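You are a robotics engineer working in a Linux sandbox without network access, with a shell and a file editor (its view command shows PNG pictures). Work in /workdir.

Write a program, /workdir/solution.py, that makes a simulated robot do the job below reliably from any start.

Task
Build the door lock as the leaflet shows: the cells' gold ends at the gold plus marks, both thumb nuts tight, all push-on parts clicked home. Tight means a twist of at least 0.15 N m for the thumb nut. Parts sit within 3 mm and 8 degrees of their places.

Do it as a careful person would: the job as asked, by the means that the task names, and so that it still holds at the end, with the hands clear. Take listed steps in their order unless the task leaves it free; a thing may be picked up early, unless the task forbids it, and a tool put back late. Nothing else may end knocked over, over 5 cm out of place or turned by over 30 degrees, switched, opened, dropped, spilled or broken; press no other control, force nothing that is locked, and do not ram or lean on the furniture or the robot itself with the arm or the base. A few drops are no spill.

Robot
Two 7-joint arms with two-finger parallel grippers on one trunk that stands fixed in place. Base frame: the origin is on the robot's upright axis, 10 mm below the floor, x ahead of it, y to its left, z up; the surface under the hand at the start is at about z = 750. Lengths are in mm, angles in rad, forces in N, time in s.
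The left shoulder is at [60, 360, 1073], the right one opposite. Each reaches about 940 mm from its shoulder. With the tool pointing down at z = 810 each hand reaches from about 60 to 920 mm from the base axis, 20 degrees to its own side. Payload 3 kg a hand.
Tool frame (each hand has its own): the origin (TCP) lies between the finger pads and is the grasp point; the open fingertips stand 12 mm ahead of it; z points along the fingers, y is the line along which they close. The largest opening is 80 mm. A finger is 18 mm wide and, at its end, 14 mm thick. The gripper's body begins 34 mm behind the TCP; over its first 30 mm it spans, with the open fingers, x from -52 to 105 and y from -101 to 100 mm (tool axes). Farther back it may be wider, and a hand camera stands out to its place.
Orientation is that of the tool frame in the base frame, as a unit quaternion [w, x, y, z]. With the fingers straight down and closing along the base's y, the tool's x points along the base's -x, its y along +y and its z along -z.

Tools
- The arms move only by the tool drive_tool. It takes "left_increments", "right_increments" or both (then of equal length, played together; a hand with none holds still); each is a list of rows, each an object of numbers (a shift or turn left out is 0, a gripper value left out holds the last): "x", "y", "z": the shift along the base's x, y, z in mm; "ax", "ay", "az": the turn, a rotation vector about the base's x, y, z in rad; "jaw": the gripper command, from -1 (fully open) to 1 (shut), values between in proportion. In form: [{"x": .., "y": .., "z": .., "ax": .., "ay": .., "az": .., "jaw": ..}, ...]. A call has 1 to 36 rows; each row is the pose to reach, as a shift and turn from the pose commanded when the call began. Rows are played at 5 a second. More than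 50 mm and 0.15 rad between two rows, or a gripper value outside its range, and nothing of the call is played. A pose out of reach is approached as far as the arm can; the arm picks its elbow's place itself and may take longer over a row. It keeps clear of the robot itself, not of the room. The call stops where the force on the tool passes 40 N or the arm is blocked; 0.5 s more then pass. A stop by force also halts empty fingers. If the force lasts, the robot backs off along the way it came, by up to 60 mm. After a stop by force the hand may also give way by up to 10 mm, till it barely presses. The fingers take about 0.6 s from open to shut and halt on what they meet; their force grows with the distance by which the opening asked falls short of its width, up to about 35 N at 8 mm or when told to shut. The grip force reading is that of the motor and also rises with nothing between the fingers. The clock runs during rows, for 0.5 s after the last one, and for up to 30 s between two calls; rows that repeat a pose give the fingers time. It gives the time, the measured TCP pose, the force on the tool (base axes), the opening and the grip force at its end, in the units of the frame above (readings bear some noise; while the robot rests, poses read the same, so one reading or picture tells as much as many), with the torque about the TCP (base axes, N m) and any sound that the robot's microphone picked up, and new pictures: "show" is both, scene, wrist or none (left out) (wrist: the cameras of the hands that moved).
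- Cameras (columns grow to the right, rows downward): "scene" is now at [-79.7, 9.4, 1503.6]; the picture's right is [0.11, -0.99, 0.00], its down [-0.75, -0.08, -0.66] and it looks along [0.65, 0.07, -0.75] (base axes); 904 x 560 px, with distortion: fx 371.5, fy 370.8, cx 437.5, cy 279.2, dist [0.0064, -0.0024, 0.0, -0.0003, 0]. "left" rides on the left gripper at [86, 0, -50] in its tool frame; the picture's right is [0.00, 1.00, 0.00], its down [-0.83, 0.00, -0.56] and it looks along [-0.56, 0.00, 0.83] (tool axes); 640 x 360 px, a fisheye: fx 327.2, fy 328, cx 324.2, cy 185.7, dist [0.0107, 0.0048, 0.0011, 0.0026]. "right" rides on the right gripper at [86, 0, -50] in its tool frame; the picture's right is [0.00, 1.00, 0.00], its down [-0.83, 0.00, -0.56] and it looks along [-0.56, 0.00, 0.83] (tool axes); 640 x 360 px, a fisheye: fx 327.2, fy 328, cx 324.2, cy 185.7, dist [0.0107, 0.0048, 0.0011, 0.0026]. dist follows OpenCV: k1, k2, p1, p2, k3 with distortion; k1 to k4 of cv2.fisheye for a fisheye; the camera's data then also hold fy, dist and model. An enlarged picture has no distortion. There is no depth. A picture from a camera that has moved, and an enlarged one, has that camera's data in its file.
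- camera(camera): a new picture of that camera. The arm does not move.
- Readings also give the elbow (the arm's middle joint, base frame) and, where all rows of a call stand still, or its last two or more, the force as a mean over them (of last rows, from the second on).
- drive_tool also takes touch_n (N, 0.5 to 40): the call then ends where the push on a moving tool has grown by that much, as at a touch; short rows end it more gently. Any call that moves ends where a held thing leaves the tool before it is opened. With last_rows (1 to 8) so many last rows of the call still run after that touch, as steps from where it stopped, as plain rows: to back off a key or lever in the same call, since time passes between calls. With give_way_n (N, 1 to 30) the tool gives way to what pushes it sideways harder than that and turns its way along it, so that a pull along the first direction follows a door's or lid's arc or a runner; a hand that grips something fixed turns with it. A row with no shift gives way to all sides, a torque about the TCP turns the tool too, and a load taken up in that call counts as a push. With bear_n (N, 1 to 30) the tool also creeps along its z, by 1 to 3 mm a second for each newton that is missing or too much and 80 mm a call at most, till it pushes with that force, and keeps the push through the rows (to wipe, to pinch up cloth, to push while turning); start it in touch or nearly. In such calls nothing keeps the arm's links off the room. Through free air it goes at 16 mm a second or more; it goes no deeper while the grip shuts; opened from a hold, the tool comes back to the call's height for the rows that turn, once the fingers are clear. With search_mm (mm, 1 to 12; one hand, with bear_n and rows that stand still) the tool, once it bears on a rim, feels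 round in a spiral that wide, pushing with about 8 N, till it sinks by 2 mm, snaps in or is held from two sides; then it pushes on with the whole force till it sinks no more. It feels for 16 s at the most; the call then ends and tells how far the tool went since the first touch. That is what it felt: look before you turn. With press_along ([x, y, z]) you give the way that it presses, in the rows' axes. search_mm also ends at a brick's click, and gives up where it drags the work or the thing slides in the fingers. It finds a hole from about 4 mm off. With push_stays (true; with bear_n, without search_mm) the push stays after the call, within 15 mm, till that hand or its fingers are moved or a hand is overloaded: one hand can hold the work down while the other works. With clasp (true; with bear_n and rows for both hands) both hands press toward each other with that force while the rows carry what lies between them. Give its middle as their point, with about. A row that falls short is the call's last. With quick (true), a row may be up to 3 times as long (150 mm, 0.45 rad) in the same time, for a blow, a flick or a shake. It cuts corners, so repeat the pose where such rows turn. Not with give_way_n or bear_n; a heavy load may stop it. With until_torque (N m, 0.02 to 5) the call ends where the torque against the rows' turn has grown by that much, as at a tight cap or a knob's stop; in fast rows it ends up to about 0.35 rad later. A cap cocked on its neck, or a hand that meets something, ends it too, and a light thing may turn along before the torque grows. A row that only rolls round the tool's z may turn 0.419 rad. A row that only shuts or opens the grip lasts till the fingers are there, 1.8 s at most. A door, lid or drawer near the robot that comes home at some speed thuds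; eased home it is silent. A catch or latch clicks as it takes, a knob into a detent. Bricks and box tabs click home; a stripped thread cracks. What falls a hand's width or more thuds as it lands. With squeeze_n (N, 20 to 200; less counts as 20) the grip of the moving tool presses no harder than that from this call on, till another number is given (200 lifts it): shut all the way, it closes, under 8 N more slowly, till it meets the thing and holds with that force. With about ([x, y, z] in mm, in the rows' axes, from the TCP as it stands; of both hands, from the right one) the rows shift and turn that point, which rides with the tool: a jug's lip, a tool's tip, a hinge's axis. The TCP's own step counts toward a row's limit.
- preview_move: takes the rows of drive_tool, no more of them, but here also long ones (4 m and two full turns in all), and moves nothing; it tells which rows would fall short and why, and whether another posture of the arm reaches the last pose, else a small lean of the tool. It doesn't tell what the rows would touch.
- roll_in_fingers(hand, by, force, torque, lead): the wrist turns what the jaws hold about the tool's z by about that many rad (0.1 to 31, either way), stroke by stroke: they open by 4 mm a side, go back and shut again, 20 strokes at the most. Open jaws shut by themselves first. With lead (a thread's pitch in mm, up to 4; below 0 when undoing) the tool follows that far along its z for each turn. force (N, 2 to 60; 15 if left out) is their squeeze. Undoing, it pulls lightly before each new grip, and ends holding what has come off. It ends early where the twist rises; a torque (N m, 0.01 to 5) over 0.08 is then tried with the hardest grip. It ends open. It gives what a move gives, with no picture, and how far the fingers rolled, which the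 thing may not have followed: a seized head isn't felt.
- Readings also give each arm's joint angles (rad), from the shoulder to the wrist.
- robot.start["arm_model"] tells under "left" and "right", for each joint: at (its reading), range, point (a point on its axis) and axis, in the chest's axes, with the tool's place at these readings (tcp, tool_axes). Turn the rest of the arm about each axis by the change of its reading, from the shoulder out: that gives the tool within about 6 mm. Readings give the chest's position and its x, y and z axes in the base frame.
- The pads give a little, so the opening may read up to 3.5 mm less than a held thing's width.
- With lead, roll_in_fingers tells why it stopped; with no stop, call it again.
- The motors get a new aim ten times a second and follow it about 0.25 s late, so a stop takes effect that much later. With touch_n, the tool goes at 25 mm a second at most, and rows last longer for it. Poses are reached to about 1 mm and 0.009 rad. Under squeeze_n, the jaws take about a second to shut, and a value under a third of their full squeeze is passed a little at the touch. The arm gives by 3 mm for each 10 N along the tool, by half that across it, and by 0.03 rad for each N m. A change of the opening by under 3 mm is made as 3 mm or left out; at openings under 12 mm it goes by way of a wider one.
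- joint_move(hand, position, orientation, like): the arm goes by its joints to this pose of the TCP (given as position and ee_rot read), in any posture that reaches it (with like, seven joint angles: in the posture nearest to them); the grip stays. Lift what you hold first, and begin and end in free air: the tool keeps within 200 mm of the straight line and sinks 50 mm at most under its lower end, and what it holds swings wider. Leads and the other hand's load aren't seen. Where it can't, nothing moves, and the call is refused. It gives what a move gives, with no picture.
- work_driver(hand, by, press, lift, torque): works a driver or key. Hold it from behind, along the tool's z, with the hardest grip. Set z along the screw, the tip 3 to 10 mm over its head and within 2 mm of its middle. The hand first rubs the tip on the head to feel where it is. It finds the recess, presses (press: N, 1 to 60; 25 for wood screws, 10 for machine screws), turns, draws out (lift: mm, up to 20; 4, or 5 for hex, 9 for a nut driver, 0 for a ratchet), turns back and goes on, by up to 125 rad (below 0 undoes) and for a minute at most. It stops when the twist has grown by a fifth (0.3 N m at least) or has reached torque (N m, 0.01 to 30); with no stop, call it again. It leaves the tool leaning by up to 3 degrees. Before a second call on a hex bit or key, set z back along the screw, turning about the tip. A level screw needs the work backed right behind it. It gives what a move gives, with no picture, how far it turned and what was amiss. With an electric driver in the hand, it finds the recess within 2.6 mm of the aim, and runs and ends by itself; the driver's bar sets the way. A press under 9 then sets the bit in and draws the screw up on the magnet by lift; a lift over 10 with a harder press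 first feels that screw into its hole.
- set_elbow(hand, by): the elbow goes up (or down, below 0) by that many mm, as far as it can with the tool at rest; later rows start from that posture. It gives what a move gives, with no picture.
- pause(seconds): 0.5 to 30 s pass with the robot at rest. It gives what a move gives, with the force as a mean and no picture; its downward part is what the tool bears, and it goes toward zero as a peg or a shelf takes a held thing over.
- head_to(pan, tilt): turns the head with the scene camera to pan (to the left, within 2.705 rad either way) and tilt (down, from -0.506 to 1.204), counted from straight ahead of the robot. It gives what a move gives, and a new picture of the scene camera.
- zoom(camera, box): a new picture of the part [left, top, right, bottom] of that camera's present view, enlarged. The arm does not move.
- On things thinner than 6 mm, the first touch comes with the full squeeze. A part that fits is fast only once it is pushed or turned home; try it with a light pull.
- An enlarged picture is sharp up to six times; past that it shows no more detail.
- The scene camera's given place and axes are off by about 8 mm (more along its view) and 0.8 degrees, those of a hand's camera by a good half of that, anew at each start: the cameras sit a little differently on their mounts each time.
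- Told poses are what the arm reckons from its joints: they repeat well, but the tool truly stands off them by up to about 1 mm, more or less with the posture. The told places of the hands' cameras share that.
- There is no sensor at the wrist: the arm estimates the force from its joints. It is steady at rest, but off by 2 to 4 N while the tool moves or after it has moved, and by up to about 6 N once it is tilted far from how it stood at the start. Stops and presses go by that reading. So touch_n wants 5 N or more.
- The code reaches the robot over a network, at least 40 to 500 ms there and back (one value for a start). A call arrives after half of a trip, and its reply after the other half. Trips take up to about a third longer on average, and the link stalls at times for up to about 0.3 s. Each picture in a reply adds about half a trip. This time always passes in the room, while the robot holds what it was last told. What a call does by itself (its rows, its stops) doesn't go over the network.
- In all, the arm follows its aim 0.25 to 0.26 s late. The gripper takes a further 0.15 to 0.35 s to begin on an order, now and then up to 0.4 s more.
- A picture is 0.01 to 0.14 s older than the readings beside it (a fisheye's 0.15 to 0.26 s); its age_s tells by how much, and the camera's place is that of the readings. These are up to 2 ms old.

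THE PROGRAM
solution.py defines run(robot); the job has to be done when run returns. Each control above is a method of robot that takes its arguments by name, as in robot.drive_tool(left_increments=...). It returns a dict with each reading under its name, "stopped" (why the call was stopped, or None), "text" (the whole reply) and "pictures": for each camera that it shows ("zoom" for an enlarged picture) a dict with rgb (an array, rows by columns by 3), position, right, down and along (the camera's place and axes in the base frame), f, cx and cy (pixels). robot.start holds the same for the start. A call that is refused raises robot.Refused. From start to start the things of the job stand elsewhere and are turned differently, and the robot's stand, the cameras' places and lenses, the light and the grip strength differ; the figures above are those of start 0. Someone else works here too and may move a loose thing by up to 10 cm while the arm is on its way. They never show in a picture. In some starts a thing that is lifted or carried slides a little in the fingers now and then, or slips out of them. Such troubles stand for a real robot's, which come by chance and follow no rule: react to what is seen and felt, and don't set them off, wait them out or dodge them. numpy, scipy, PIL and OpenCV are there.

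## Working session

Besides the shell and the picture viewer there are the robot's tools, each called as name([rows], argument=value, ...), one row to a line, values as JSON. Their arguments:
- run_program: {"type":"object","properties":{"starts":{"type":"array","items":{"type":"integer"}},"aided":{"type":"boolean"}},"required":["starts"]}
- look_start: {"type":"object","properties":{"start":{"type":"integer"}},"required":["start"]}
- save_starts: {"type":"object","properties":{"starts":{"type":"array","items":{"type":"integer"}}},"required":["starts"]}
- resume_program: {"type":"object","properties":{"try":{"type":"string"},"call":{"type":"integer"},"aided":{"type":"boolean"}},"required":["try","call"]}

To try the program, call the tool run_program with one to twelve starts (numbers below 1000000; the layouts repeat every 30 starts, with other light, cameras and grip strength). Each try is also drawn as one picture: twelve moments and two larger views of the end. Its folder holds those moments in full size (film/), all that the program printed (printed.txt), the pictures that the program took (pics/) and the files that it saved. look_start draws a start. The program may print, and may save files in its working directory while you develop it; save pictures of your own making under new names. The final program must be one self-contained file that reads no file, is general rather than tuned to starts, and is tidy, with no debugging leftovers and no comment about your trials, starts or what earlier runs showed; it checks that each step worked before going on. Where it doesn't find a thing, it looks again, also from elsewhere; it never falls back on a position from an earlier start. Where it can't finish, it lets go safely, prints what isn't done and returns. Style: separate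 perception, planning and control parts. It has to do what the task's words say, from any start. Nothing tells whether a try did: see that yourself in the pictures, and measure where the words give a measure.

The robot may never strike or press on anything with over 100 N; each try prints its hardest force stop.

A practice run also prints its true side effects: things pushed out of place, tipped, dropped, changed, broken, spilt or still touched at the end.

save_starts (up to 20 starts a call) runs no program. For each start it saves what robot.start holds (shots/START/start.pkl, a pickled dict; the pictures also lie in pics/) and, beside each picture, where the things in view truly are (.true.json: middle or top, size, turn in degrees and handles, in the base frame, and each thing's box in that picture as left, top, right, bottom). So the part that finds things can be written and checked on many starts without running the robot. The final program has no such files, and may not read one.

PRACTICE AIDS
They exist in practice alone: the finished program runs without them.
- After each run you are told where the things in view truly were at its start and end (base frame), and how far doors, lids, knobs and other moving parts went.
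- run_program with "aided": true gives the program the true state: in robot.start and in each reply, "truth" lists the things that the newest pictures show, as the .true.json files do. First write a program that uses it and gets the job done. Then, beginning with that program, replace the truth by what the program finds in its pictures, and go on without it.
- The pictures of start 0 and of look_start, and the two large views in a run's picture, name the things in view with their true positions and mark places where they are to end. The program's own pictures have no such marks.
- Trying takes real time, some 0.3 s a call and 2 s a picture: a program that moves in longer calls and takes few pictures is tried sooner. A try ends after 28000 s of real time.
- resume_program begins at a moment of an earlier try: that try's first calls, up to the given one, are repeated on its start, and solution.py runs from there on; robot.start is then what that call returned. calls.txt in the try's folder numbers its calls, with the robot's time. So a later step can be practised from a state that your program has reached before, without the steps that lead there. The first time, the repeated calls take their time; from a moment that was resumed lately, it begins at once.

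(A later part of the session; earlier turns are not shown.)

```bash
cd /workdir && cat src/c_parts.py
```

```text
# The lock at its nominal size; all its parts share one scale, which is measured. A part's origin is
# under its middle. In the case, x points to the cells' end and y to the deadbolt's side.

FLOOR, RIM, COVER_TOP = 4.2, 13.5, 28.2
STUDS, PITCH = ((-90, -43), (6, 8)), 0.8
CELL_ROWS, CELL_MIDDLE, MARK_OFFSET = (36, 54, 72, 90), -22, 18


def case_shape():
    shape = Shape(2.0).box(-104.9, 104.7, -57.4, 57.1, 0.2, FLOOR, 1.2, "foot")
    walls = [(-104.9, 104.7, 54.7, 57.1), (-104.9, 104.7, -57.4, -55), (102.2, 104.7, -55, 55),
             (-104.9, -102.4, -55, 22.9), (-104.9, -102.4, 48.7, 55), (17.6, 23.5, -55, 55)]
    for wall in walls:
        shape.box(*wall, FLOOR, RIM, 0.4, "top")
    shape.mark(-102.4, 17.6, -55, 54.7, FLOOR)
    for k, x in enumerate(CELL_ROWS):
        plus, minus = CELL_MIDDLE + MARK_OFFSET * (-1) ** k, CELL_MIDDLE - MARK_OFFSET * (-1) ** k
        shape.mark(x - 6.5, x + 6.5, plus - 5.8, plus + 5.8, FLOOR).mark(x - 4.6, x + 4.6, minus - 1.25, minus + 1.25, FLOOR)
    ribs = [(-37.9, -18, -29.7, -27.8, 10.3), (-37.9, -18, -53.8, -51.8, 10.3), (-43.2, -41, -47.2, -33.9, 10.3),
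            (64.1, 67, 24.2, 41.8, 9.6), (93.2, 96.1, 24.2, 41.8, 9.6),
            (70.3, 89.9, 20.1, 23, 9.6), (70.3, 89.9, 43.1, 46, 9.6),
            (25.7, 101.5, 4.1, 7, 15), (25.7, 101.5, -51, -48.8, 15)]
    ribs += [(x - 1.2, x + 1.2, -39.9, -4.1, 10.9) for x in range(27, 100, 18)]
    ribs += [(x - 1.6, x + 1.6, y - 1.6, y + 1.6, 19.4) for x, y in product((26.4, 99.6), (-53.3, 53.3))]
    for *outline, top in ribs:
        shape.box(*outline, FLOOR, top, 0.4, "top sides seam")
    for x, y in ((-92, 36), (-58, 36), (-58, -2), (-21.5, -2), (-3.55, -20.5)):
        shape.rod(x, y, 2.5, FLOOR, 16.4, 1.2)
    for x in (-31, 7):
        shape.rod(x, 36, 4.2, FLOOR, 7.6).rod(x, 36, 2.5, 7.6, 14.6, 1.2)
    for x, y in STUDS:
        shape.rod(x, y, 4.9, FLOOR, 24.8).rod(x, y, 2.5, 24.8, 38.1, 1.2)
    for x, y, outer, inner in ((-64.1, -42.2, 8.5, 6.5), (41.9, 32.6, 12.8, 10.7)):
        shape.rod(x, y, outer, FLOOR, 8.6, 0.3, solid=False).circle(x, y, 8.6, inner, Z, -1, 0.3)
    return shape


WHOLE = "top sides foot"


def board_shape():
    shape = Shape(1.0).box(-25, 25, -14, 14, 0, 2, 0.3, "top foot").box(-7.5, 7.5, -7, 7, 2, 12.5, 0.6, WHOLE)
    shape.box(-22, -4, -13.1, -8.4, 2, 6.15, 0.4, WHOLE)
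    for side in (-1, 1):
        shape.circle(19 * side, 0, 2, 3.15, Z, -1, 0.2).circle(19 * side, 0, 0, 3.15, -Z)
        for x in 4.25 + 5 * np.arange(4):
            shape.mark(x - 1.07, x + 1.07, 10.5 * side - 1.8, 10.5 * side + 1.8, 2)
    return shape


def bolt_shape():
    shape = Shape(1.0).box(-40, 30, -11.5, 11.5, 0, 10.4, 0.4, WHOLE).box(-7.5, 7.5, -5.3, 5.3, 10.4, 19, 0.5)
    shape.line((-32.4, -11.5, 10.4), (-32.4, 11.5, 10.4))
    for x in (-17, 17):
        shape.circle(x, 0, 10.4, 3, Z, -1, 0.2).circle(x, 0, 0, 3, -Z)
    return shape


def gear_shape(count, root, root_width, hub):
    return Shape(0.8).gear(count, root, root + 2.87, root_width, 1.5, 5.9).rod(0, 0, hub, 5.9, 19, 0.8)


def lying(radius, middle=0.0):
    """Lays a rod along x, with its top end ahead."""
    return pose((-middle, 0, radius), turn(Y * np.pi / 2))


def motor_shape():
    shape = Shape(1.0).box(-12.6, -9.05, -9.9, 9.9, 0.5, 15.5, 1.2, WHOLE).box(-12, 8.4, -9.9, 9.9, 0, 16, 4.2, WHOLE)
    shape.rows += Shape(0.8).rod(0, 0, 3.85, 13, 27.55).placed(lying(7.8)).rows
    return shape.box(8, 27, -2.6, 2.6, 5.2, 10.4, show="")


def cover_shape(half_length, handle_x, handle_y, handle_top):
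    shape = Shape(1.5).box(-half_length, half_length, -57.5, 57.5, 0, 14.65, 0.4, WHOLE)
    return shape.box(handle_x - 18, handle_x + 18, handle_y - 6.5, handle_y + 6.5, 14.65, handle_top, 1.3, WHOLE)


def gear_cover_shape():
    shape = cover_shape(62.6, 5.85, -31.2, 25).mark(-8.3, 20, -35, -27.4, 25)
    for x, y, radius in ((-47.55, -43, 3.06), (48.5, 8, 3.06), (-15.45, -2, 6.17), (30.6, 36, 4.5)):
        shape.circle(x, y, 14.65, radius)
    return shape


def knurled_shape(radius, bottom, shoulder, top_radius, top):
    shape = Shape(0.8).rod(0, 0, radius, bottom, shoulder, 0, "sides foot").circle(0, 0, top, top_radius)
    return shape.rod(0, 0, top_radius - 1, bottom, top, show="")


def nut_shape():
    shape = knurled_shape(10.9, 3.4, 10.8, 10.32, 11.6).circle(0, 0, 11.6, 2.95)
    return shape.rod(0, 0, 7.2, 0, 3.4, 0, "sides foot").circle(0, 0, 0, 3.7, -Z)


def knob_shape():
    return knurled_shape(16.9, 1, 15, 15.7, 16.05).circle(0, 0, 0, 15.7, -Z).circle(0, 0, 0, 5.5, -Z)


def cell_shape():
    shape = Shape(1.0).rod(0, 0, 7.08, -24.45, 24.45, 0.8, WHOLE).circle(0, 0, -24.45, 4.8, -Z).band(9.6, 7.08)
    return shape.placed(lying(7.08))


SENSOR_RADIUS, SENSOR_LENGTH, SENSOR_CHAMFER = 6.0, 17.7, 1.15
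ROUND = 0.0


@dataclass(frozen=True, eq=False)
class Kind:
    name: str
    shape: Shape
    symmetry: float             # the turn after which it fits its seat again
    patches: dict               # places on its upper side, by their colour
    width: float                # between the fingers when they close along its y; 0 where they may not
    length: float               # the same along its x
    tips: float                 # height of the fingertips in the deepest of those grips
    rises: tuple = (0, 1.8, 3.6)    # by how much they may be higher
    holds: tuple = ((0, 0),)    # where those grips may be
    teeth: int = 0
    postures: tuple = (0,)      # the tilts at which it usually rests on the table
    two_faced: bool = False     # whether it looks much the same upside down

    @property
    def repeat(self):
        """The turn after which it looks the same again."""
        return FULL_TURN / self.teeth if self.teeth else self.symmetry

    def alike(self, body, wanted):
        """Of the bodies that look like this one, that which is turned most nearly as the wanted pose."""
        def spun(body):
            axis, repeat = self.shape.frame[:3, 2], 0 if self is CELL else self.repeat
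            step = body.pose[:3, :3].T @ wanted[:3, :3]
            spin = yaw_of(self.shape.frame[:3, :3].T @ step @ self.shape.frame[:3, :3])
            return body.turned(turn(body.pose[:3, :3] @ axis * (spin - wrap(spin, repeat) if repeat else spin)))

        bodies = map(spun, [body, body.flipped()] if self.two_faced else [body])
        return min(bodies, key=lambda body: norm(offset(body.pose, wanted)[3:]))


CASE = Kind("case", case_shape(), FULL_TURN,
            {"grey": grid((-80, -45, -10), (-15, 20), FLOOR), "black": grid(CELL_ROWS, (-28, -16), FLOOR)},
            width=9.8, length=9.8, tips=7, rises=(0, 3, 7, 10), holds=STUDS[1:])
BOARD = Kind("circuit board", board_shape(), FULL_TURN,
             {"green": grid((-22, -13, 13, 22), (6,), 2) + grid((13, 22), (-6,), 2),
              "black": ring(4, 12.5), "white": grid((-18, -13), (-10.8,), 6.15)},
             width=14, length=15, tips=3.8, holds=((0, 0), (0, 2.5)))
BOLT = Kind("deadbolt", bolt_shape(), FULL_TURN,
            {"grey": grid((-26, 25), (-7, 0, 7), 10.4), "gold": grid((-36,), (-7, 0, 7), 10.4)},
            width=10.6, length=15, tips=12)
YELLOW_GEAR = Kind("yellow gear", gear_shape(16, 8.7, 2.9, 6.2).circle(0, 0, 19, 2.92, Z, -1), ROUND,
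                   {"gold": ring(4.6, 19) + ring(7.5, 5.9)}, width=12.4, length=12.4, tips=8, teeth=16)
WHITE_GEAR = Kind("white gear", gear_shape(22, 12.9, 3.15, 6.7).circle(0, 0, 19, 2.92, Z, -1), ROUND,
                  {"white": ring(5, 19) + ring(10.5, 5.9)}, width=13.4, length=13.4, tips=8, teeth=22)
BLACK_GEAR = Kind("black gear", gear_shape(32, 19.4, 3.45, 6.7).rod(0, 0, 5.5, 19, 26, 0.3).rod(0, 0, 3.9, 26, 36.65, 1.2),
                  ROUND, {"black": ring(10, 5.9) + ring(17, 5.9)}, width=13.4, length=13.4, tips=8, teeth=32)
SENSOR = Kind("sensor", Shape(0.8).rod(0, 0, SENSOR_RADIUS, 0, SENSOR_LENGTH, 2.0, WHOLE), ROUND,
              {"red": ring(3, SENSOR_LENGTH) + ring(5.4, 5) + ring(5.4, 12)},
              width=12, length=12, tips=8.3, postures=(0, np.pi / 2), two_faced=True)
MOTOR = Kind("motor", motor_shape(), FULL_TURN,
             {"grey": grid((-5, 3), (-4, 4), 16), "red": grid((-11,), (-5, 0, 5), 15.3), "white": grid((19, 24), (0,), 11)},
             width=20, length=0, tips=7.2, two_faced=True)
GEAR_COVER = Kind("gear cover", gear_cover_shape(), FULL_TURN,
                  {"black": grid((0, 25, 50), (-10, 20, 48), 14.65), "blue": grid((-3, 6, 15), (-31.2,), 25)},
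                  width=13, length=36, tips=16.3, holds=((5.85, -31.2),))
NUT = Kind("thumb nut", nut_shape(), ROUND, {"grey": ring(7, 11.6)}, width=21.8, length=21.8, tips=3)
BUTTON = Kind("button", Shape(0.8).rod(0, 0, 10.47, 3.3, 12.55, 1.2, WHOLE).rod(0, 0, 4, 0, 3.3, 0.3, "sides foot"), ROUND,
              {"green": ring(7, 12.55)}, width=21, length=21, tips=5)
KNOB = Kind("knob", knob_shape(), ROUND, {"gold": ring(12, 16.05) + ring(4, 16.05)}, width=33.8, length=33.8, tips=5)
RELAY = Kind("relay", Shape(0.8).box(-12.35, 12.35, -9.35, 9.35, 0, 16.9, 0.9, WHOLE), HALF_TURN,
             {"blue": grid((-9, 0, 9), (-6, 6), 16.9)}, width=18.7, length=24.7, tips=9.4, two_faced=True)
BUZZER = Kind("buzzer", Shape(0.8).rod(0, 0, 10, 0, 15.85, 1.35, WHOLE).circle(0, 0, 15.85, 6.5), ROUND,
              {"black": ring(8.2, 15.9), "gold": ring(3.5, 15.9)}, width=19.8, length=19.8, tips=8.4)
CELL = Kind("cell", cell_shape(), FULL_TURN,
            {"green": grid((-19, -8, 3), (-1, 1), 14.2), "gold": grid((14, 20), (-1, 1), 14.2)},
            width=0, length=50, tips=8, holds=((0, 0), (0, -3.5), (0, 3.5)))
CELL_COVER = Kind("battery cover", cover_shape(41.85, 0, 0, 24), HALF_TURN,
                  {"black": grid((-30, 0, 30), (-45, -25, 25, 45), 14.65) + grid((-10, 0, 10), (0,), 24)},
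                  width=13, length=36, tips=16.3)

LOOSE, TIGHT, SNAP, THREAD = "loose", "tight", "snap", "thread"


@dataclass(frozen=True, eq=False)
class Seat:
    kind: Kind
    place: tuple        # x, y, z and yaw in the case
    entry: float        # how far above its place the part first meets the lock
    fit: str = LOOSE
    short: float = 0    # by how much the fingers that hold it have to stay short of its place

    def pose_in(self, lock):
        return lock.pose @ flat_pose(*np.multiply(self.place[:3], lock.scale), *self.place[3:])


def leaflet_seats(plus_ends):
    """The seats in the leaflet's order. plus_ends tells for each cell's row whether its plus mark is toward +y or -y."""
    return [Seat(BOARD, (-12, 36, 7.8), 7, LOOSE, 2), Seat(BOLT, (-75, 36, FLOOR), 12.5),
            Seat(YELLOW_GEAR, (-3.55, -20.5, FLOOR), 12.5, LOOSE, 2), Seat(WHITE_GEAR, (-21.5, -2, FLOOR), 12.5, LOOSE, 2),
            Seat(BLACK_GEAR, (-58, -2, FLOOR), 12.5, LOOSE, 2),
            Seat(SENSOR, (-64.1, -42.2, FLOOR), 5, SNAP, 2.5), Seat(MOTOR, (-28, -40.75, FLOOR), 6.5, SNAP, 3.5),
            Seat(GEAR_COVER, (-42.5, 0, 14.2), 16),
            *(Seat(NUT, (*stud, 29.9), 9, THREAD) for stud in STUDS),
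            Seat(BUTTON, (-12, 36, 25.3), 4, SNAP), Seat(KNOB, (-58, -2, 30.3), 11, SNAP),
            Seat(RELAY, (80.1, 33, FLOOR), 5.5, SNAP, 2.5), Seat(BUZZER, (41.9, 32.6, FLOOR), 4.5, SNAP, 2.5),
            *(Seat(CELL, (x, CELL_MIDDLE, FLOOR, end * np.pi / 2), 11, TIGHT, 4) for x, end in zip(CELL_ROWS, plus_ends)),
            Seat(CELL_COVER, (63, 0, 14), 7, SNAP)]


FINGERTIP = 12.0        # how far the fingertips stand ahead of the TCP
PAD_HALF_WIDTH = 8.8


def fingers_shape(opening):
    """The fingers in the tool's frame, with those of their edges that the hand's camera sees well."""
    shape = Shape(0.7)
    for side in (-1, 1):
        def at(x, out, z):
            return x, side * (opening / 2 + out), z
        shape.box(-8.5, 8.5, *sorted(side * (opening / 2 + np.array([0, 13.9]))), -5, 9.5, show="")
        shape.box(-10, 10, *sorted(side * (opening / 2 + np.array([8, 27]))), -40, -8, show="")
        for out in (9.3, 14.2):
            shape.line(at(8.8, out, -4), at(8.8, out, 8), X, X)
        shape.line(at(8.8, 2, 9.85), at(8.8, 11, 9.85), X, X).line(at(-8.8, 1.5, -5.3), at(-8.8, 6, -5.3), X, X)
    return shape
```

```bash
cd /workdir && cat src/h_reach.py
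```

```text
# =====================================================================================
# Planning
# =====================================================================================

class Reach:
    """The tool poses that an arm can take, and paths that keep within them."""
    UPPER_ARM, FOREARM, WRIST_OFFSET, HAND_LENGTH = 326.6, 392.8, 88.0, 207.0
    FOREARM_BEND = 0.211        # between the forearm's axis and the line from the elbow to the wrist
    EASY_DISTANCE = 560.0       # of the hand from the shoulder, seen from above
    TWIST_RANGE = 2.72          # of the last joint, either way from its middle

    def __init__(self, side):
        self.shoulder = np.array([60.0, 360.0 * side, 1073.0])
        self.middle_twist = -0.785 * side

    def coordinates(self, tool):
        """Distance and azimuth from the shoulder, height, twist of the last joint, and lean sideways and inward."""
        x, y, _ = tool[:3, 3] - self.shoulder
        azimuth = np.arctan2(y, x)
        twist = wrap(heading_of(tool) - azimuth - self.middle_twist)
        return np.r_[np.hypot(x, y), azimuth, tool[2, 3], twist, turn(-Z * azimuth) @ lean_of(tool)]

    def tool_at(self, coordinates):
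        distance, azimuth, height, twist = coordinates[:4]
        x, y, _ = self.shoulder + distance * direction(azimuth)
        return tool_pose((x, y, height), azimuth + self.middle_twist + twist, turn(Z * azimuth) @ coordinates[4:])

    def azimuth(self, point):
        return np.arctan2(point[1] - self.shoulder[1], point[0] - self.shoulder[0])

    def twisted(self, point, twist):
        """The upright tool at the point, with the last joint so far from its middle."""
        return tool_pose(point, self.azimuth(point) + self.middle_twist + twist)

    def path(self, start, end, step=40.0):
        """Poses from start to end, swinging round the shoulder."""
        first, last = self.coordinates(start), self.coordinates(end)
        change = last - first
        length = norm([change[0], change[1] * max(first[0], last[0]), change[2]])
        angle = abs(change[1] + change[3]) + norm(change[4:])
        count = int(max(length / step, angle / 0.14) - 0.001) + 1
        return [self.tool_at(first + change * (k + 1) / count) for k in range(count)]

    def distance(self, points):
        return np.linalg.norm((points - self.shoulder)[..., :2], axis=-1)

    def spans(self, points, spare=0.0):
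        """Which of these points on the table the upright hand gets to."""
        return np.abs(self.distance(points) - self.EASY_DISTANCE) < 220 - spare

    def allows(self, tool, spare=0.0):
        axis = tool[:3, 2]
        flange = tool[:3, 3] - self.HAND_LENGTH * axis - self.shoulder
        wrist = flange - self.WRIST_OFFSET * unit(flange - (flange @ axis) * axis)
        stretch = norm(wrist)
        if not 235 + spare < stretch < 717 - spare:
            return False
        fold = np.arccos((self.FOREARM ** 2 + stretch ** 2 - self.UPPER_ARM ** 2) / (2 * self.FOREARM * stretch))
        wrist_bend = np.arccos(wrist @ axis / stretch) - fold - self.FOREARM_BEND
        twist, sideways = np.abs(self.coordinates(tool)[3:5])
        return min(wrist_bend + 0.5, 1.95 - wrist_bend, 0.62 - sideways, self.TWIST_RANGE - twist - 0.8 * sideways) > spare / 100


@lru_cache
def hand_points(opening):
    """Points on the hand's surface, in the tool's frame."""
    points = []
    for z in (FINGERTIP, 8, 3, -3, -10, -18, -26):
        thickness, half_width = 14.2 + 0.27 * (FINGERTIP - z), 8.8 + 0.04 * (FINGERTIP - z)
        ys = opening / 2 + np.linspace(0, thickness, 6)
        points += grid(np.linspace(-half_width, half_width, 7), np.r_[ys, -ys], z)
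    for x0, x1, half_width, zs in ((-32, 32, 101, (-34, -70, -105)), (40, 105, 25, (-36, -80)),
                                   (-52, -40, 30, (-58, -100)), (-55, 55, 55, (-130, -260))):
        for z in zs:
            points += grid(np.linspace(x0, x1, 6), np.linspace(-half_width, half_width, half_width // 6), z)
    return np.array(points)


class Floorplan:
    """The table from above: how far each place is from the nearest thing or edge, and how high things stand near it."""
    PITCH, CORNER, SIZE = 4.0, (100, -800), (400, 230)

    def __init__(self, table_rim, bodies):
        free, heights = hull_mask(self._cells(table_rim), self.SIZE), np.full(self.SIZE, table_rim[0, 2], np.float32)
        for body in bodies:
            covered = hull_mask(self._cells(body.corners), self.SIZE)
            free &= ~covered
            heights[covered] = np.maximum(heights[covered], body.corners[:, 2].max())
        self.room = cv2.distanceTransform(np.pad(np.uint8(free)[1:-1, 1:-1], 1), cv2.DIST_L2, 5) * self.PITCH
        self.heights = cv2.dilate(heights, np.ones((9, 9)))

    def _cells(self, points):
        return (points[..., :2] - self.CORNER) / self.PITCH

    def _read(self, layer, points):
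        cells = np.clip(np.round(self._cells(points)).astype(int), 0, np.subtract(self.SIZE[::-1], 1))
        return layer[cells[..., 1], cells[..., 0]]

    def room_at(self, points):
        return self._read(self.room, points)

    def gap_under(self, points):
        return np.min(points[:, 2] - self._read(self.heights, points))


TAKING_GAPS, LEAVING_GAP = (14, 6), 6       # by how much the fingers are wider than the part
HOVER = 55                                  # the height from which a hand looks at what it is to take
LEANS = (0, 0.25, -0.25, 0.45, -0.44, 0.7, 0.94)


@dataclass(eq=False)
class Grip:
    pose: np.ndarray        # of the tool, in the part's frame
    width: float            # 0 where the shut fingertips only bear on the part
    weakness: float = 0.0
    gap: float = 0.0

    @property
    def opening(self):
        return min(self.width + self.gap, 80)

    def variants(self):
        return [replace(self, weakness=self.weakness + 1.9 * k, gap=gap) for k, gap in enumerate(TAKING_GAPS)]


def grips_of(part, leans=(0.0,)):
    """The usual ways to take an upright part, the hand leaning by these angles about the line along which it closes."""
    kind, scale, grips = part.kind, part.body.scale, []
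    count = 24 if kind.width == kind.length else 4
    for hold, k, lean, rise in product(kind.holds, range(count), leans, kind.rises):
        width = (kind.length if k % 2 else kind.width) * scale
        height = (kind.tips + rise) * scale + 5 * np.cos(lean) + PAD_HALF_WIDTH * abs(np.sin(lean))
        pivot = tool_pose((*np.multiply(hold, scale), height), FULL_TURN * k / count)
        if width:
            grips += Grip(nudged(pivot, np.r_[0, 0, 0, Y * lean]) @ pose(Z * (5 - FINGERTIP)), width, 0.9 * rise).variants()
    return grips


def closing_lines(body):
    """The nearly level directions along which two opposite faces of the body can be pressed."""
    axes = (body.pose @ body.shape.frame)[:3, :3].T
    if not body.shape.boxes:
        level = unit(np.cross(axes[2], Z + 1e-3 * X))
        axes = [axes[2], *(turn(axes[2] * angle) @ level for angle in np.arange(12) * HALF_TURN / 12)]
    return [way * axis for axis in axes for way in (1, -1) if abs(axis[2]) < 0.6]


def pinch(skin, x, z):
    """How pads at x and z close on these points, all in the tool's axes: their middle, width and hold. None if they slip."""
    between = skin[(np.abs(skin[:, 0] - x) < PAD_HALF_WIDTH) & (skin[:, 2] < z + FINGERTIP)] - (x, 0, z)
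    if len(between) < 8:
        return None
    low, high = between[:, 1].min(), between[:, 1].max()
    first, second = (between[np.abs(between[:, 1] - side) < 0.2].mean(axis=0) for side in (low, high))
    across, _, along = (first + second) / 2
    hold = min(PAD_HALF_WIDTH - abs(across), FINGERTIP - along, along + 5)
    if 6 < high - low < 76 and hold > 1.2 and norm((first - second)[::2]) < 2.5:
        return (low + high) / 2, high - low, hold - 0.05 * abs(x + across)


def pinches(body, level):
    """The ways to take a body, however it lies, that keep the hand off the table."""
    grips, points = [], body.skin - body.middle
    for line, lean in product(closing_lines(body), LEANS):
        down = unit(line * line[2] - Z)
        rotation = np.c_[np.cross(line, down), line, down] @ turn(Y * lean)
        skin, hand = points @ rotation, np.min(hand_points(20) @ rotation[2])
        for x in stations(skin[:, 0].min(), skin[:, 0].max(), max(2.0, body.radius / 12)):
            column = skin[np.abs(skin[:, 0] - x) < PAD_HALF_WIDTH]
            for z in column[:, 2].min() - FINGERTIP + np.arange(3, 22, 1.5):
                if (body.middle + rotation @ (x, 0, z))[2] + hand > level + 0.8 and (closed := pinch(column, x, z)):
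                    y, width, hold = closed
                    tool = pose(body.middle + rotation @ (x, y, z), rotation)
                    grips += Grip(inverse(body.pose) @ tool, width, 10 / max(hold, 0.5) + 4 * abs(line[2])).variants()
    return grips


def ways_to_right(body, grip):
    """How the body in this grip can be set on the table with the hand leaning otherwise, as (cost, rotation) pairs."""
    for lean in LEANS:
        tool = pose(rotation=DOWN @ turn(Y * lean))
        resting = body.at(tool @ inverse(grip.pose))
        tilt, tilt_before = tilt_of(resting.pose), tilt_of(body.pose)
        if tilt < max(0.25, tilt_before - 1.35):
            gap = np.min(hand_points(20) @ tool[2, :3]) - resting.bottom
            if gap > 0.3:
                top_heavy = resting.skin[:, 2].mean() - resting.bottom
                yield 12 * tilt + 2 / (gap + 0.5) + top_heavy, resting.pose[:3, :3] @ body.pose[:3, :3].T


def touches(body, way, heading):
    """The ways to bear on the body's top with the shut fingertips, so as to draw it along way."""
    skin = body.skin
    for ahead, lean, twist in product((0, 25, 45), (0, 0.25, 0.45, 0.7), (0, HALF_TURN, 1.2, -1.2, 2.3, -2.3)):
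        point = np.r_[body.middle[:2], skin[:, 2].max() + 12] + ahead * way
        if np.linalg.norm((skin - point)[:, :2], axis=1).min() < 3:
            tool = tool_pose(point, heading + twist, lean * direction(heading - np.pi / 2)) @ pose(-Z * FINGERTIP)
            for _ in range(6):
                tool = shifted(tool, Z * (2 - body.distance(apply(tool, hand_points(0)))))
            yield Grip(inverse(body.pose) @ tool, 0.0, 4 * lean * abs(np.sin(twist)) - ahead / 50)


@dataclass
class Move:
    """One arm takes a part with one grip to a goal: its seat, or else a place on the table."""
    reach: Reach
    part: Part
    grip: Grip
    goal: np.ndarray
    cost: float
    seat: Seat = None


def cheapest(moves, among=None):
    return min(islice(filter(None, moves), among), key=lambda move: move.cost, default=None)


class Planner:
    def __init__(self, scene, reaches):
        self.scene, self.reaches = scene, reaches
        self.strains = {}

    def clearances(self, tool, opening, bodies):
        points = apply(tool, hand_points(round(opening)))
        near = [body for body in bodies if norm((body.middle - tool[:3, 3])[:2]) < body.radius + 220]
        return np.array([min(points[:, 2].min() - self.scene.level + 1, FAR)] + [body.distance(points) for body in near])

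    def strain(self, reach, tool, opening, bodies):
        """How awkward a pose of the hand is: infinite where the arm falls short or the hand would hit something."""
        key = reach, round(opening), len(bodies), np.round(tool * 100).astype(int).tobytes()
        if key not in self.strains:
            self.strains[key] = np.inf
            if reach.allows(tool, spare=5) and (gaps := self.clearances(tool, opening, bodies)).min() > 0.3:
                distance, _, _, twist, *lean = reach.coordinates(tool)
                self.strains[key] = (np.sum(4 / (gaps + 0.5) - 4 / (gaps.max() + 0.5)) + (twist / 3) ** 4 + 2 * norm(lean) +
                                     ((distance - reach.EASY_DISTANCE) / 300) ** 2 + (not reach.allows(tool, spare=20)))
        return self.strains[key]

    def takes(self, part, grips):
        """The easiest few of the arms and grips with which the part can be taken, as (cost, reach, grip)."""
        here, found = self.scene.around(part), []
        for reach in self.reaches:
            for _, alike in groupby(sorted(grips, key=lambda grip: grip.weakness), lambda grip: round(grip.weakness)):
                costs = [(grip.weakness + self.strain(reach, part.body.pose @ grip.pose, grip.opening, here), reach, grip)
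                         for grip in alike]
                found += sorted((take for take in costs if take[0] < np.inf), key=lambda take: take[0])[:8]
                if sum(take[1] is reach for take in found) >= 24:
                    break
        return found

    def best_move(self, part, takes, goals, seat=None):
        """The easiest move of the part by one of the takes to one of the goals, or None."""
        there, moves = self.scene.bodies(but=part), []
        for (taking, reach, grip), goal in product(takes, goals):
            leaving = self.strain(reach, goal @ grip.pose, min(grip.opening, grip.width + LEAVING_GAP), there)
            if leaving < np.inf:
                roll = reach.coordinates(goal @ grip.pose)[3] - reach.coordinates(part.body.pose @ grip.pose)[3]
                moves.append(Move(reach, part, grip, goal, taking + leaving + 0.1 * abs(roll), seat))
        return cheapest(moves)

    def places(self, part, body, room):
        """Poses for the part's body, tilted as it is, on the bare table. Near ones with that much room come first."""
        floorplan = Floorplan(self.scene.table_rim, self.scene.bodies(but=part))
        footing = np.r_[body.middle[:2], body.bottom]
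        points = np.array(grid(range(280, 760, 20), range(-600, 601, 20), self.scene.level))
        points = points[np.any([reach.spans(points, 40) for reach in self.reaches], axis=0)]
        yaws, footprint = wrap(np.arange(12) * FULL_TURN / 12), body.lattice() - footing
        rooms = np.array([floorplan.room_at(points[:, None] + footprint @ turn(Z * yaw).T).min(axis=1) for yaw in yaws])
        costs = np.linalg.norm(points - footing, axis=1) + body.radius * np.abs(yaws)[:, None]
        costs += 12 * np.maximum(room - rooms, 0)
        ranked = [(k, i) for k, i in zip(*np.unravel_index(costs.argsort(axis=None), costs.shape)) if rooms[k, i] > room / 3]
        return [flat_pose(*points[i], yaws[k]) @ shifted(body.pose, -footing) for k, i in ranked]

    def some_places(self, part, body, count):
        """A selection of the places that thins out toward the worse ones."""
        places = self.places(part, body, 60)
        return [places[i] for i in np.unique(np.linspace(0, 1, count, endpoint=False) ** 2.5 * len(places) // 1).astype(int)[:len(places)]]

    def seating_move(self, part, seat):
        repeat = seat.kind.repeat or FULL_TURN / 24
        place = seat.pose_in(self.scene.lock.body)
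        goals = [place @ flat_pose(0, 0, seat.short, k * repeat) for k in range(round(FULL_TURN / repeat))]
        return self.best_move(part, self.takes(part, grips_of(part)), goals, seat)

    def righting_move(self, part):
        """A move that sets a tilted part on the table upright, or else about a quarter turn nearer to that."""
        def move_for(cost, rotation, grip):
            if takes := self.takes(part, [replace(grip, weakness=cost)]):
                places = self.some_places(part, part.body.turned(rotation), 600)
                return cheapest((self.best_move(part, takes, [place]) for place in places), among=30)

        ways = [(cost + grip.weakness, rotation, grip)
                for grip in pinches(part.body, self.scene.level) for cost, rotation in ways_to_right(part.body, grip)]
        return cheapest((move_for(*way) for way in sorted(ways, key=lambda way: way[0])), among=3)

    def ways_to_take(self, part):
        usual = self.takes(part, grips_of(part, LEANS[:-1])) if part.body.is_upright else []
        return usual if usual or part is self.scene.lock else self.takes(part, pinches(part.body, self.scene.level))

    def table_move(self, part, places):
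        """A move of the part to the first of the places that it can be taken to, or None."""
        if takes := self.ways_to_take(part):
            return cheapest((self.best_move(part, takes, [place]) for place in islice(places, 200)), among=1)

    def supposing(self, part, place, plan):
        """What plan gives for the part if it were at the place."""
        body, part.body = part.body, part.body.at(place)
        outcome, part.body = plan(part), body
        return outcome

    def dragging_move(self, part):
        """A move that draws a part which cannot be gripped to where it can."""
        body, others = part.body, [body for body in self.scene.around(part) if body is not part.body]
        heading = min(self.reaches, key=lambda reach: reach.distance(body.middle)).azimuth(body.middle)
        skin = body.skin[::5] - 1.2 * unit(body.skin[::5] - body.middle)
        inward = heading + HALF_TURN + np.array([0, 0.6, -0.6, 1.2, -1.2])
        along_lock = yaw_of(self.scene.lock.body.pose) + np.arange(4) * np.pi / 2
        for length, way in product((70, 35, 15), map(direction, [*inward, *along_lock])):
            swept = np.vstack([skin + way * part_way for part_way in stations(0, length, 2)])
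            if all(other.distance(swept) > np.clip(other.distance(skin) - 1, 0, 4) for other in others):
                goal = shifted(body.pose, way * length)
                move = self.best_move(part, self.takes(part, list(touches(body, way, heading))), [goal])
                if move and self.supposing(part, goal, self.ways_to_take):
                    return move

    def next_move(self, part, seat):
        """The move that takes the part to its seat, or else a step nearer to that."""
        def direct(part):
            return self.seating_move(part, seat) if part.body.is_upright else self.righting_move(part)

        def detour():
            takes = self.ways_to_take(part)
            places = self.some_places(part, part.body, 200 if part.body.is_upright else 30)
            moves = filter(None, (self.best_move(part, takes, [place]) for place in places))
            return next((move for move in moves if self.supposing(part, move.goal, direct)), None)

        return direct(part) or detour() or self.dragging_move(part)

    def lock_move(self):
        """A move of the lock to where both arms can work on it, or failing that one of them; None if it is there."""
        lock = self.scene.lock
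        for enough in (all, any):
            def suits(place, spare=20):
                seats = lock.body.at(place).to_world([seat.place[:3] for seat in self.scene.seats])
                sweep = (seats[:, None] + ring(100 + spare, 20, 16)).reshape(-1, 3)
                return (enough(reach.spans(seats, spare).all() for reach in self.reaches) and
                        all(wall.distance(sweep) >= FAR for wall in self.scene.leaflet))

            if suits(lock.body.pose, spare=0):
                return None
            if move := self.table_move(lock, filter(suits, self.places(lock, lock.body, 45))):
                return move

    def aside(self, reach, part, held, grip):
        """The tool's pose at a place on the table where the part can be put down as it is held, or None."""
        tools = (place @ grip.pose for place in self.some_places(part, held, 600))
        return next((tool for tool in tools if self.strain(reach, shifted(tool, Z * 3), grip.opening, self.scene.bodies()) < np.inf), None)

    def pose_over(self, point):
        """The arm that gets its shut fingertips to the point most easily, and the pose for that."""
        options = [(reach, reach.twisted(point + Z * (FINGERTIP + 1), twist)) for reach in self.reaches for twist in np.arange(-6, 7) / 4]
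        return min(options, key=lambda option: self.strain(*option, 0, self.scene.bodies()))

    def viewpoint(self, reach, point, height, headings=None):
        """The easiest pose from which the hand looks at the point from that height, with its strain."""
        azimuth = reach.azimuth(point)
        headings = azimuth + np.array([0, -0.8, 0.8]) if headings is None else headings
        tools = [tool_pose(point, heading, lean * direction(azimuth - np.pi / 2)) @ pose((0.675 * height - 52, 0, -height))
                 for heading in headings for lean in (0, 0.2, 0.4, 0.6)]
        return min(((self.strain(reach, tool, 80, self.scene.bodies()), tool) for tool in tools), key=lambda pair: pair[0])

    def views_round(self, point, height):
        """An arm, and up to three poses from which its hand looks at the point from different sides."""
        options = {}
        for reach in self.reaches:
            middle = reach.azimuth(point) + reach.middle_twist
            options[reach] = [self.viewpoint(reach, point, height, middle + side + np.array([0, -0.5, 0.5])) for side in (-1.9, 0, 1.9)]
        reach = min(options, key=lambda reach: sum(min(strain, 20) for strain, _ in options[reach]))
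        return reach, [tool for strain, tool in options[reach] if strain < np.inf]

    def route(self, reach, start, end, margin, step, load=()):
        """Poses from above start to above end. Hand and load keep off the leaflet, and by margin above all else."""
        floorplan = Floorplan(self.scene.table_rim, [body for body in self.scene.bodies() if body not in self.scene.leaflet])
        options, outline = [], np.vstack([hand_points(50), *load])
        for limit in (1000, 740, 680, 620, 560, 500):
            drawn_in = [reach.tool_at(np.r_[min(where[0], limit), where[1:]]) for where in map(reach.coordinates, (start, end))]
            track = [tool for a, b in zip([start, *drawn_in], [*drawn_in, end]) for tool in reach.path(a, b, step)]
            lifts = np.array([margin - floorplan.gap_under(apply(tool, outline)) for tool in track])
            slope = 0.8 * step * np.abs(np.subtract.outer(range(len(track)), range(len(track))))
            track = [shifted(tool, Z * lift) for tool, lift in zip(track, np.max(lifts - slope, axis=1, initial=0))]
            faults = sum((not reach.allows(tool)) + 5 * np.sum(FAR - self.clearances(tool, 80, self.scene.leaflet)[1:])
                         for tool in track)
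            options.append((faults, track))
            if not faults:
                break
        return min(options, key=lambda option: option[0])[1]
```

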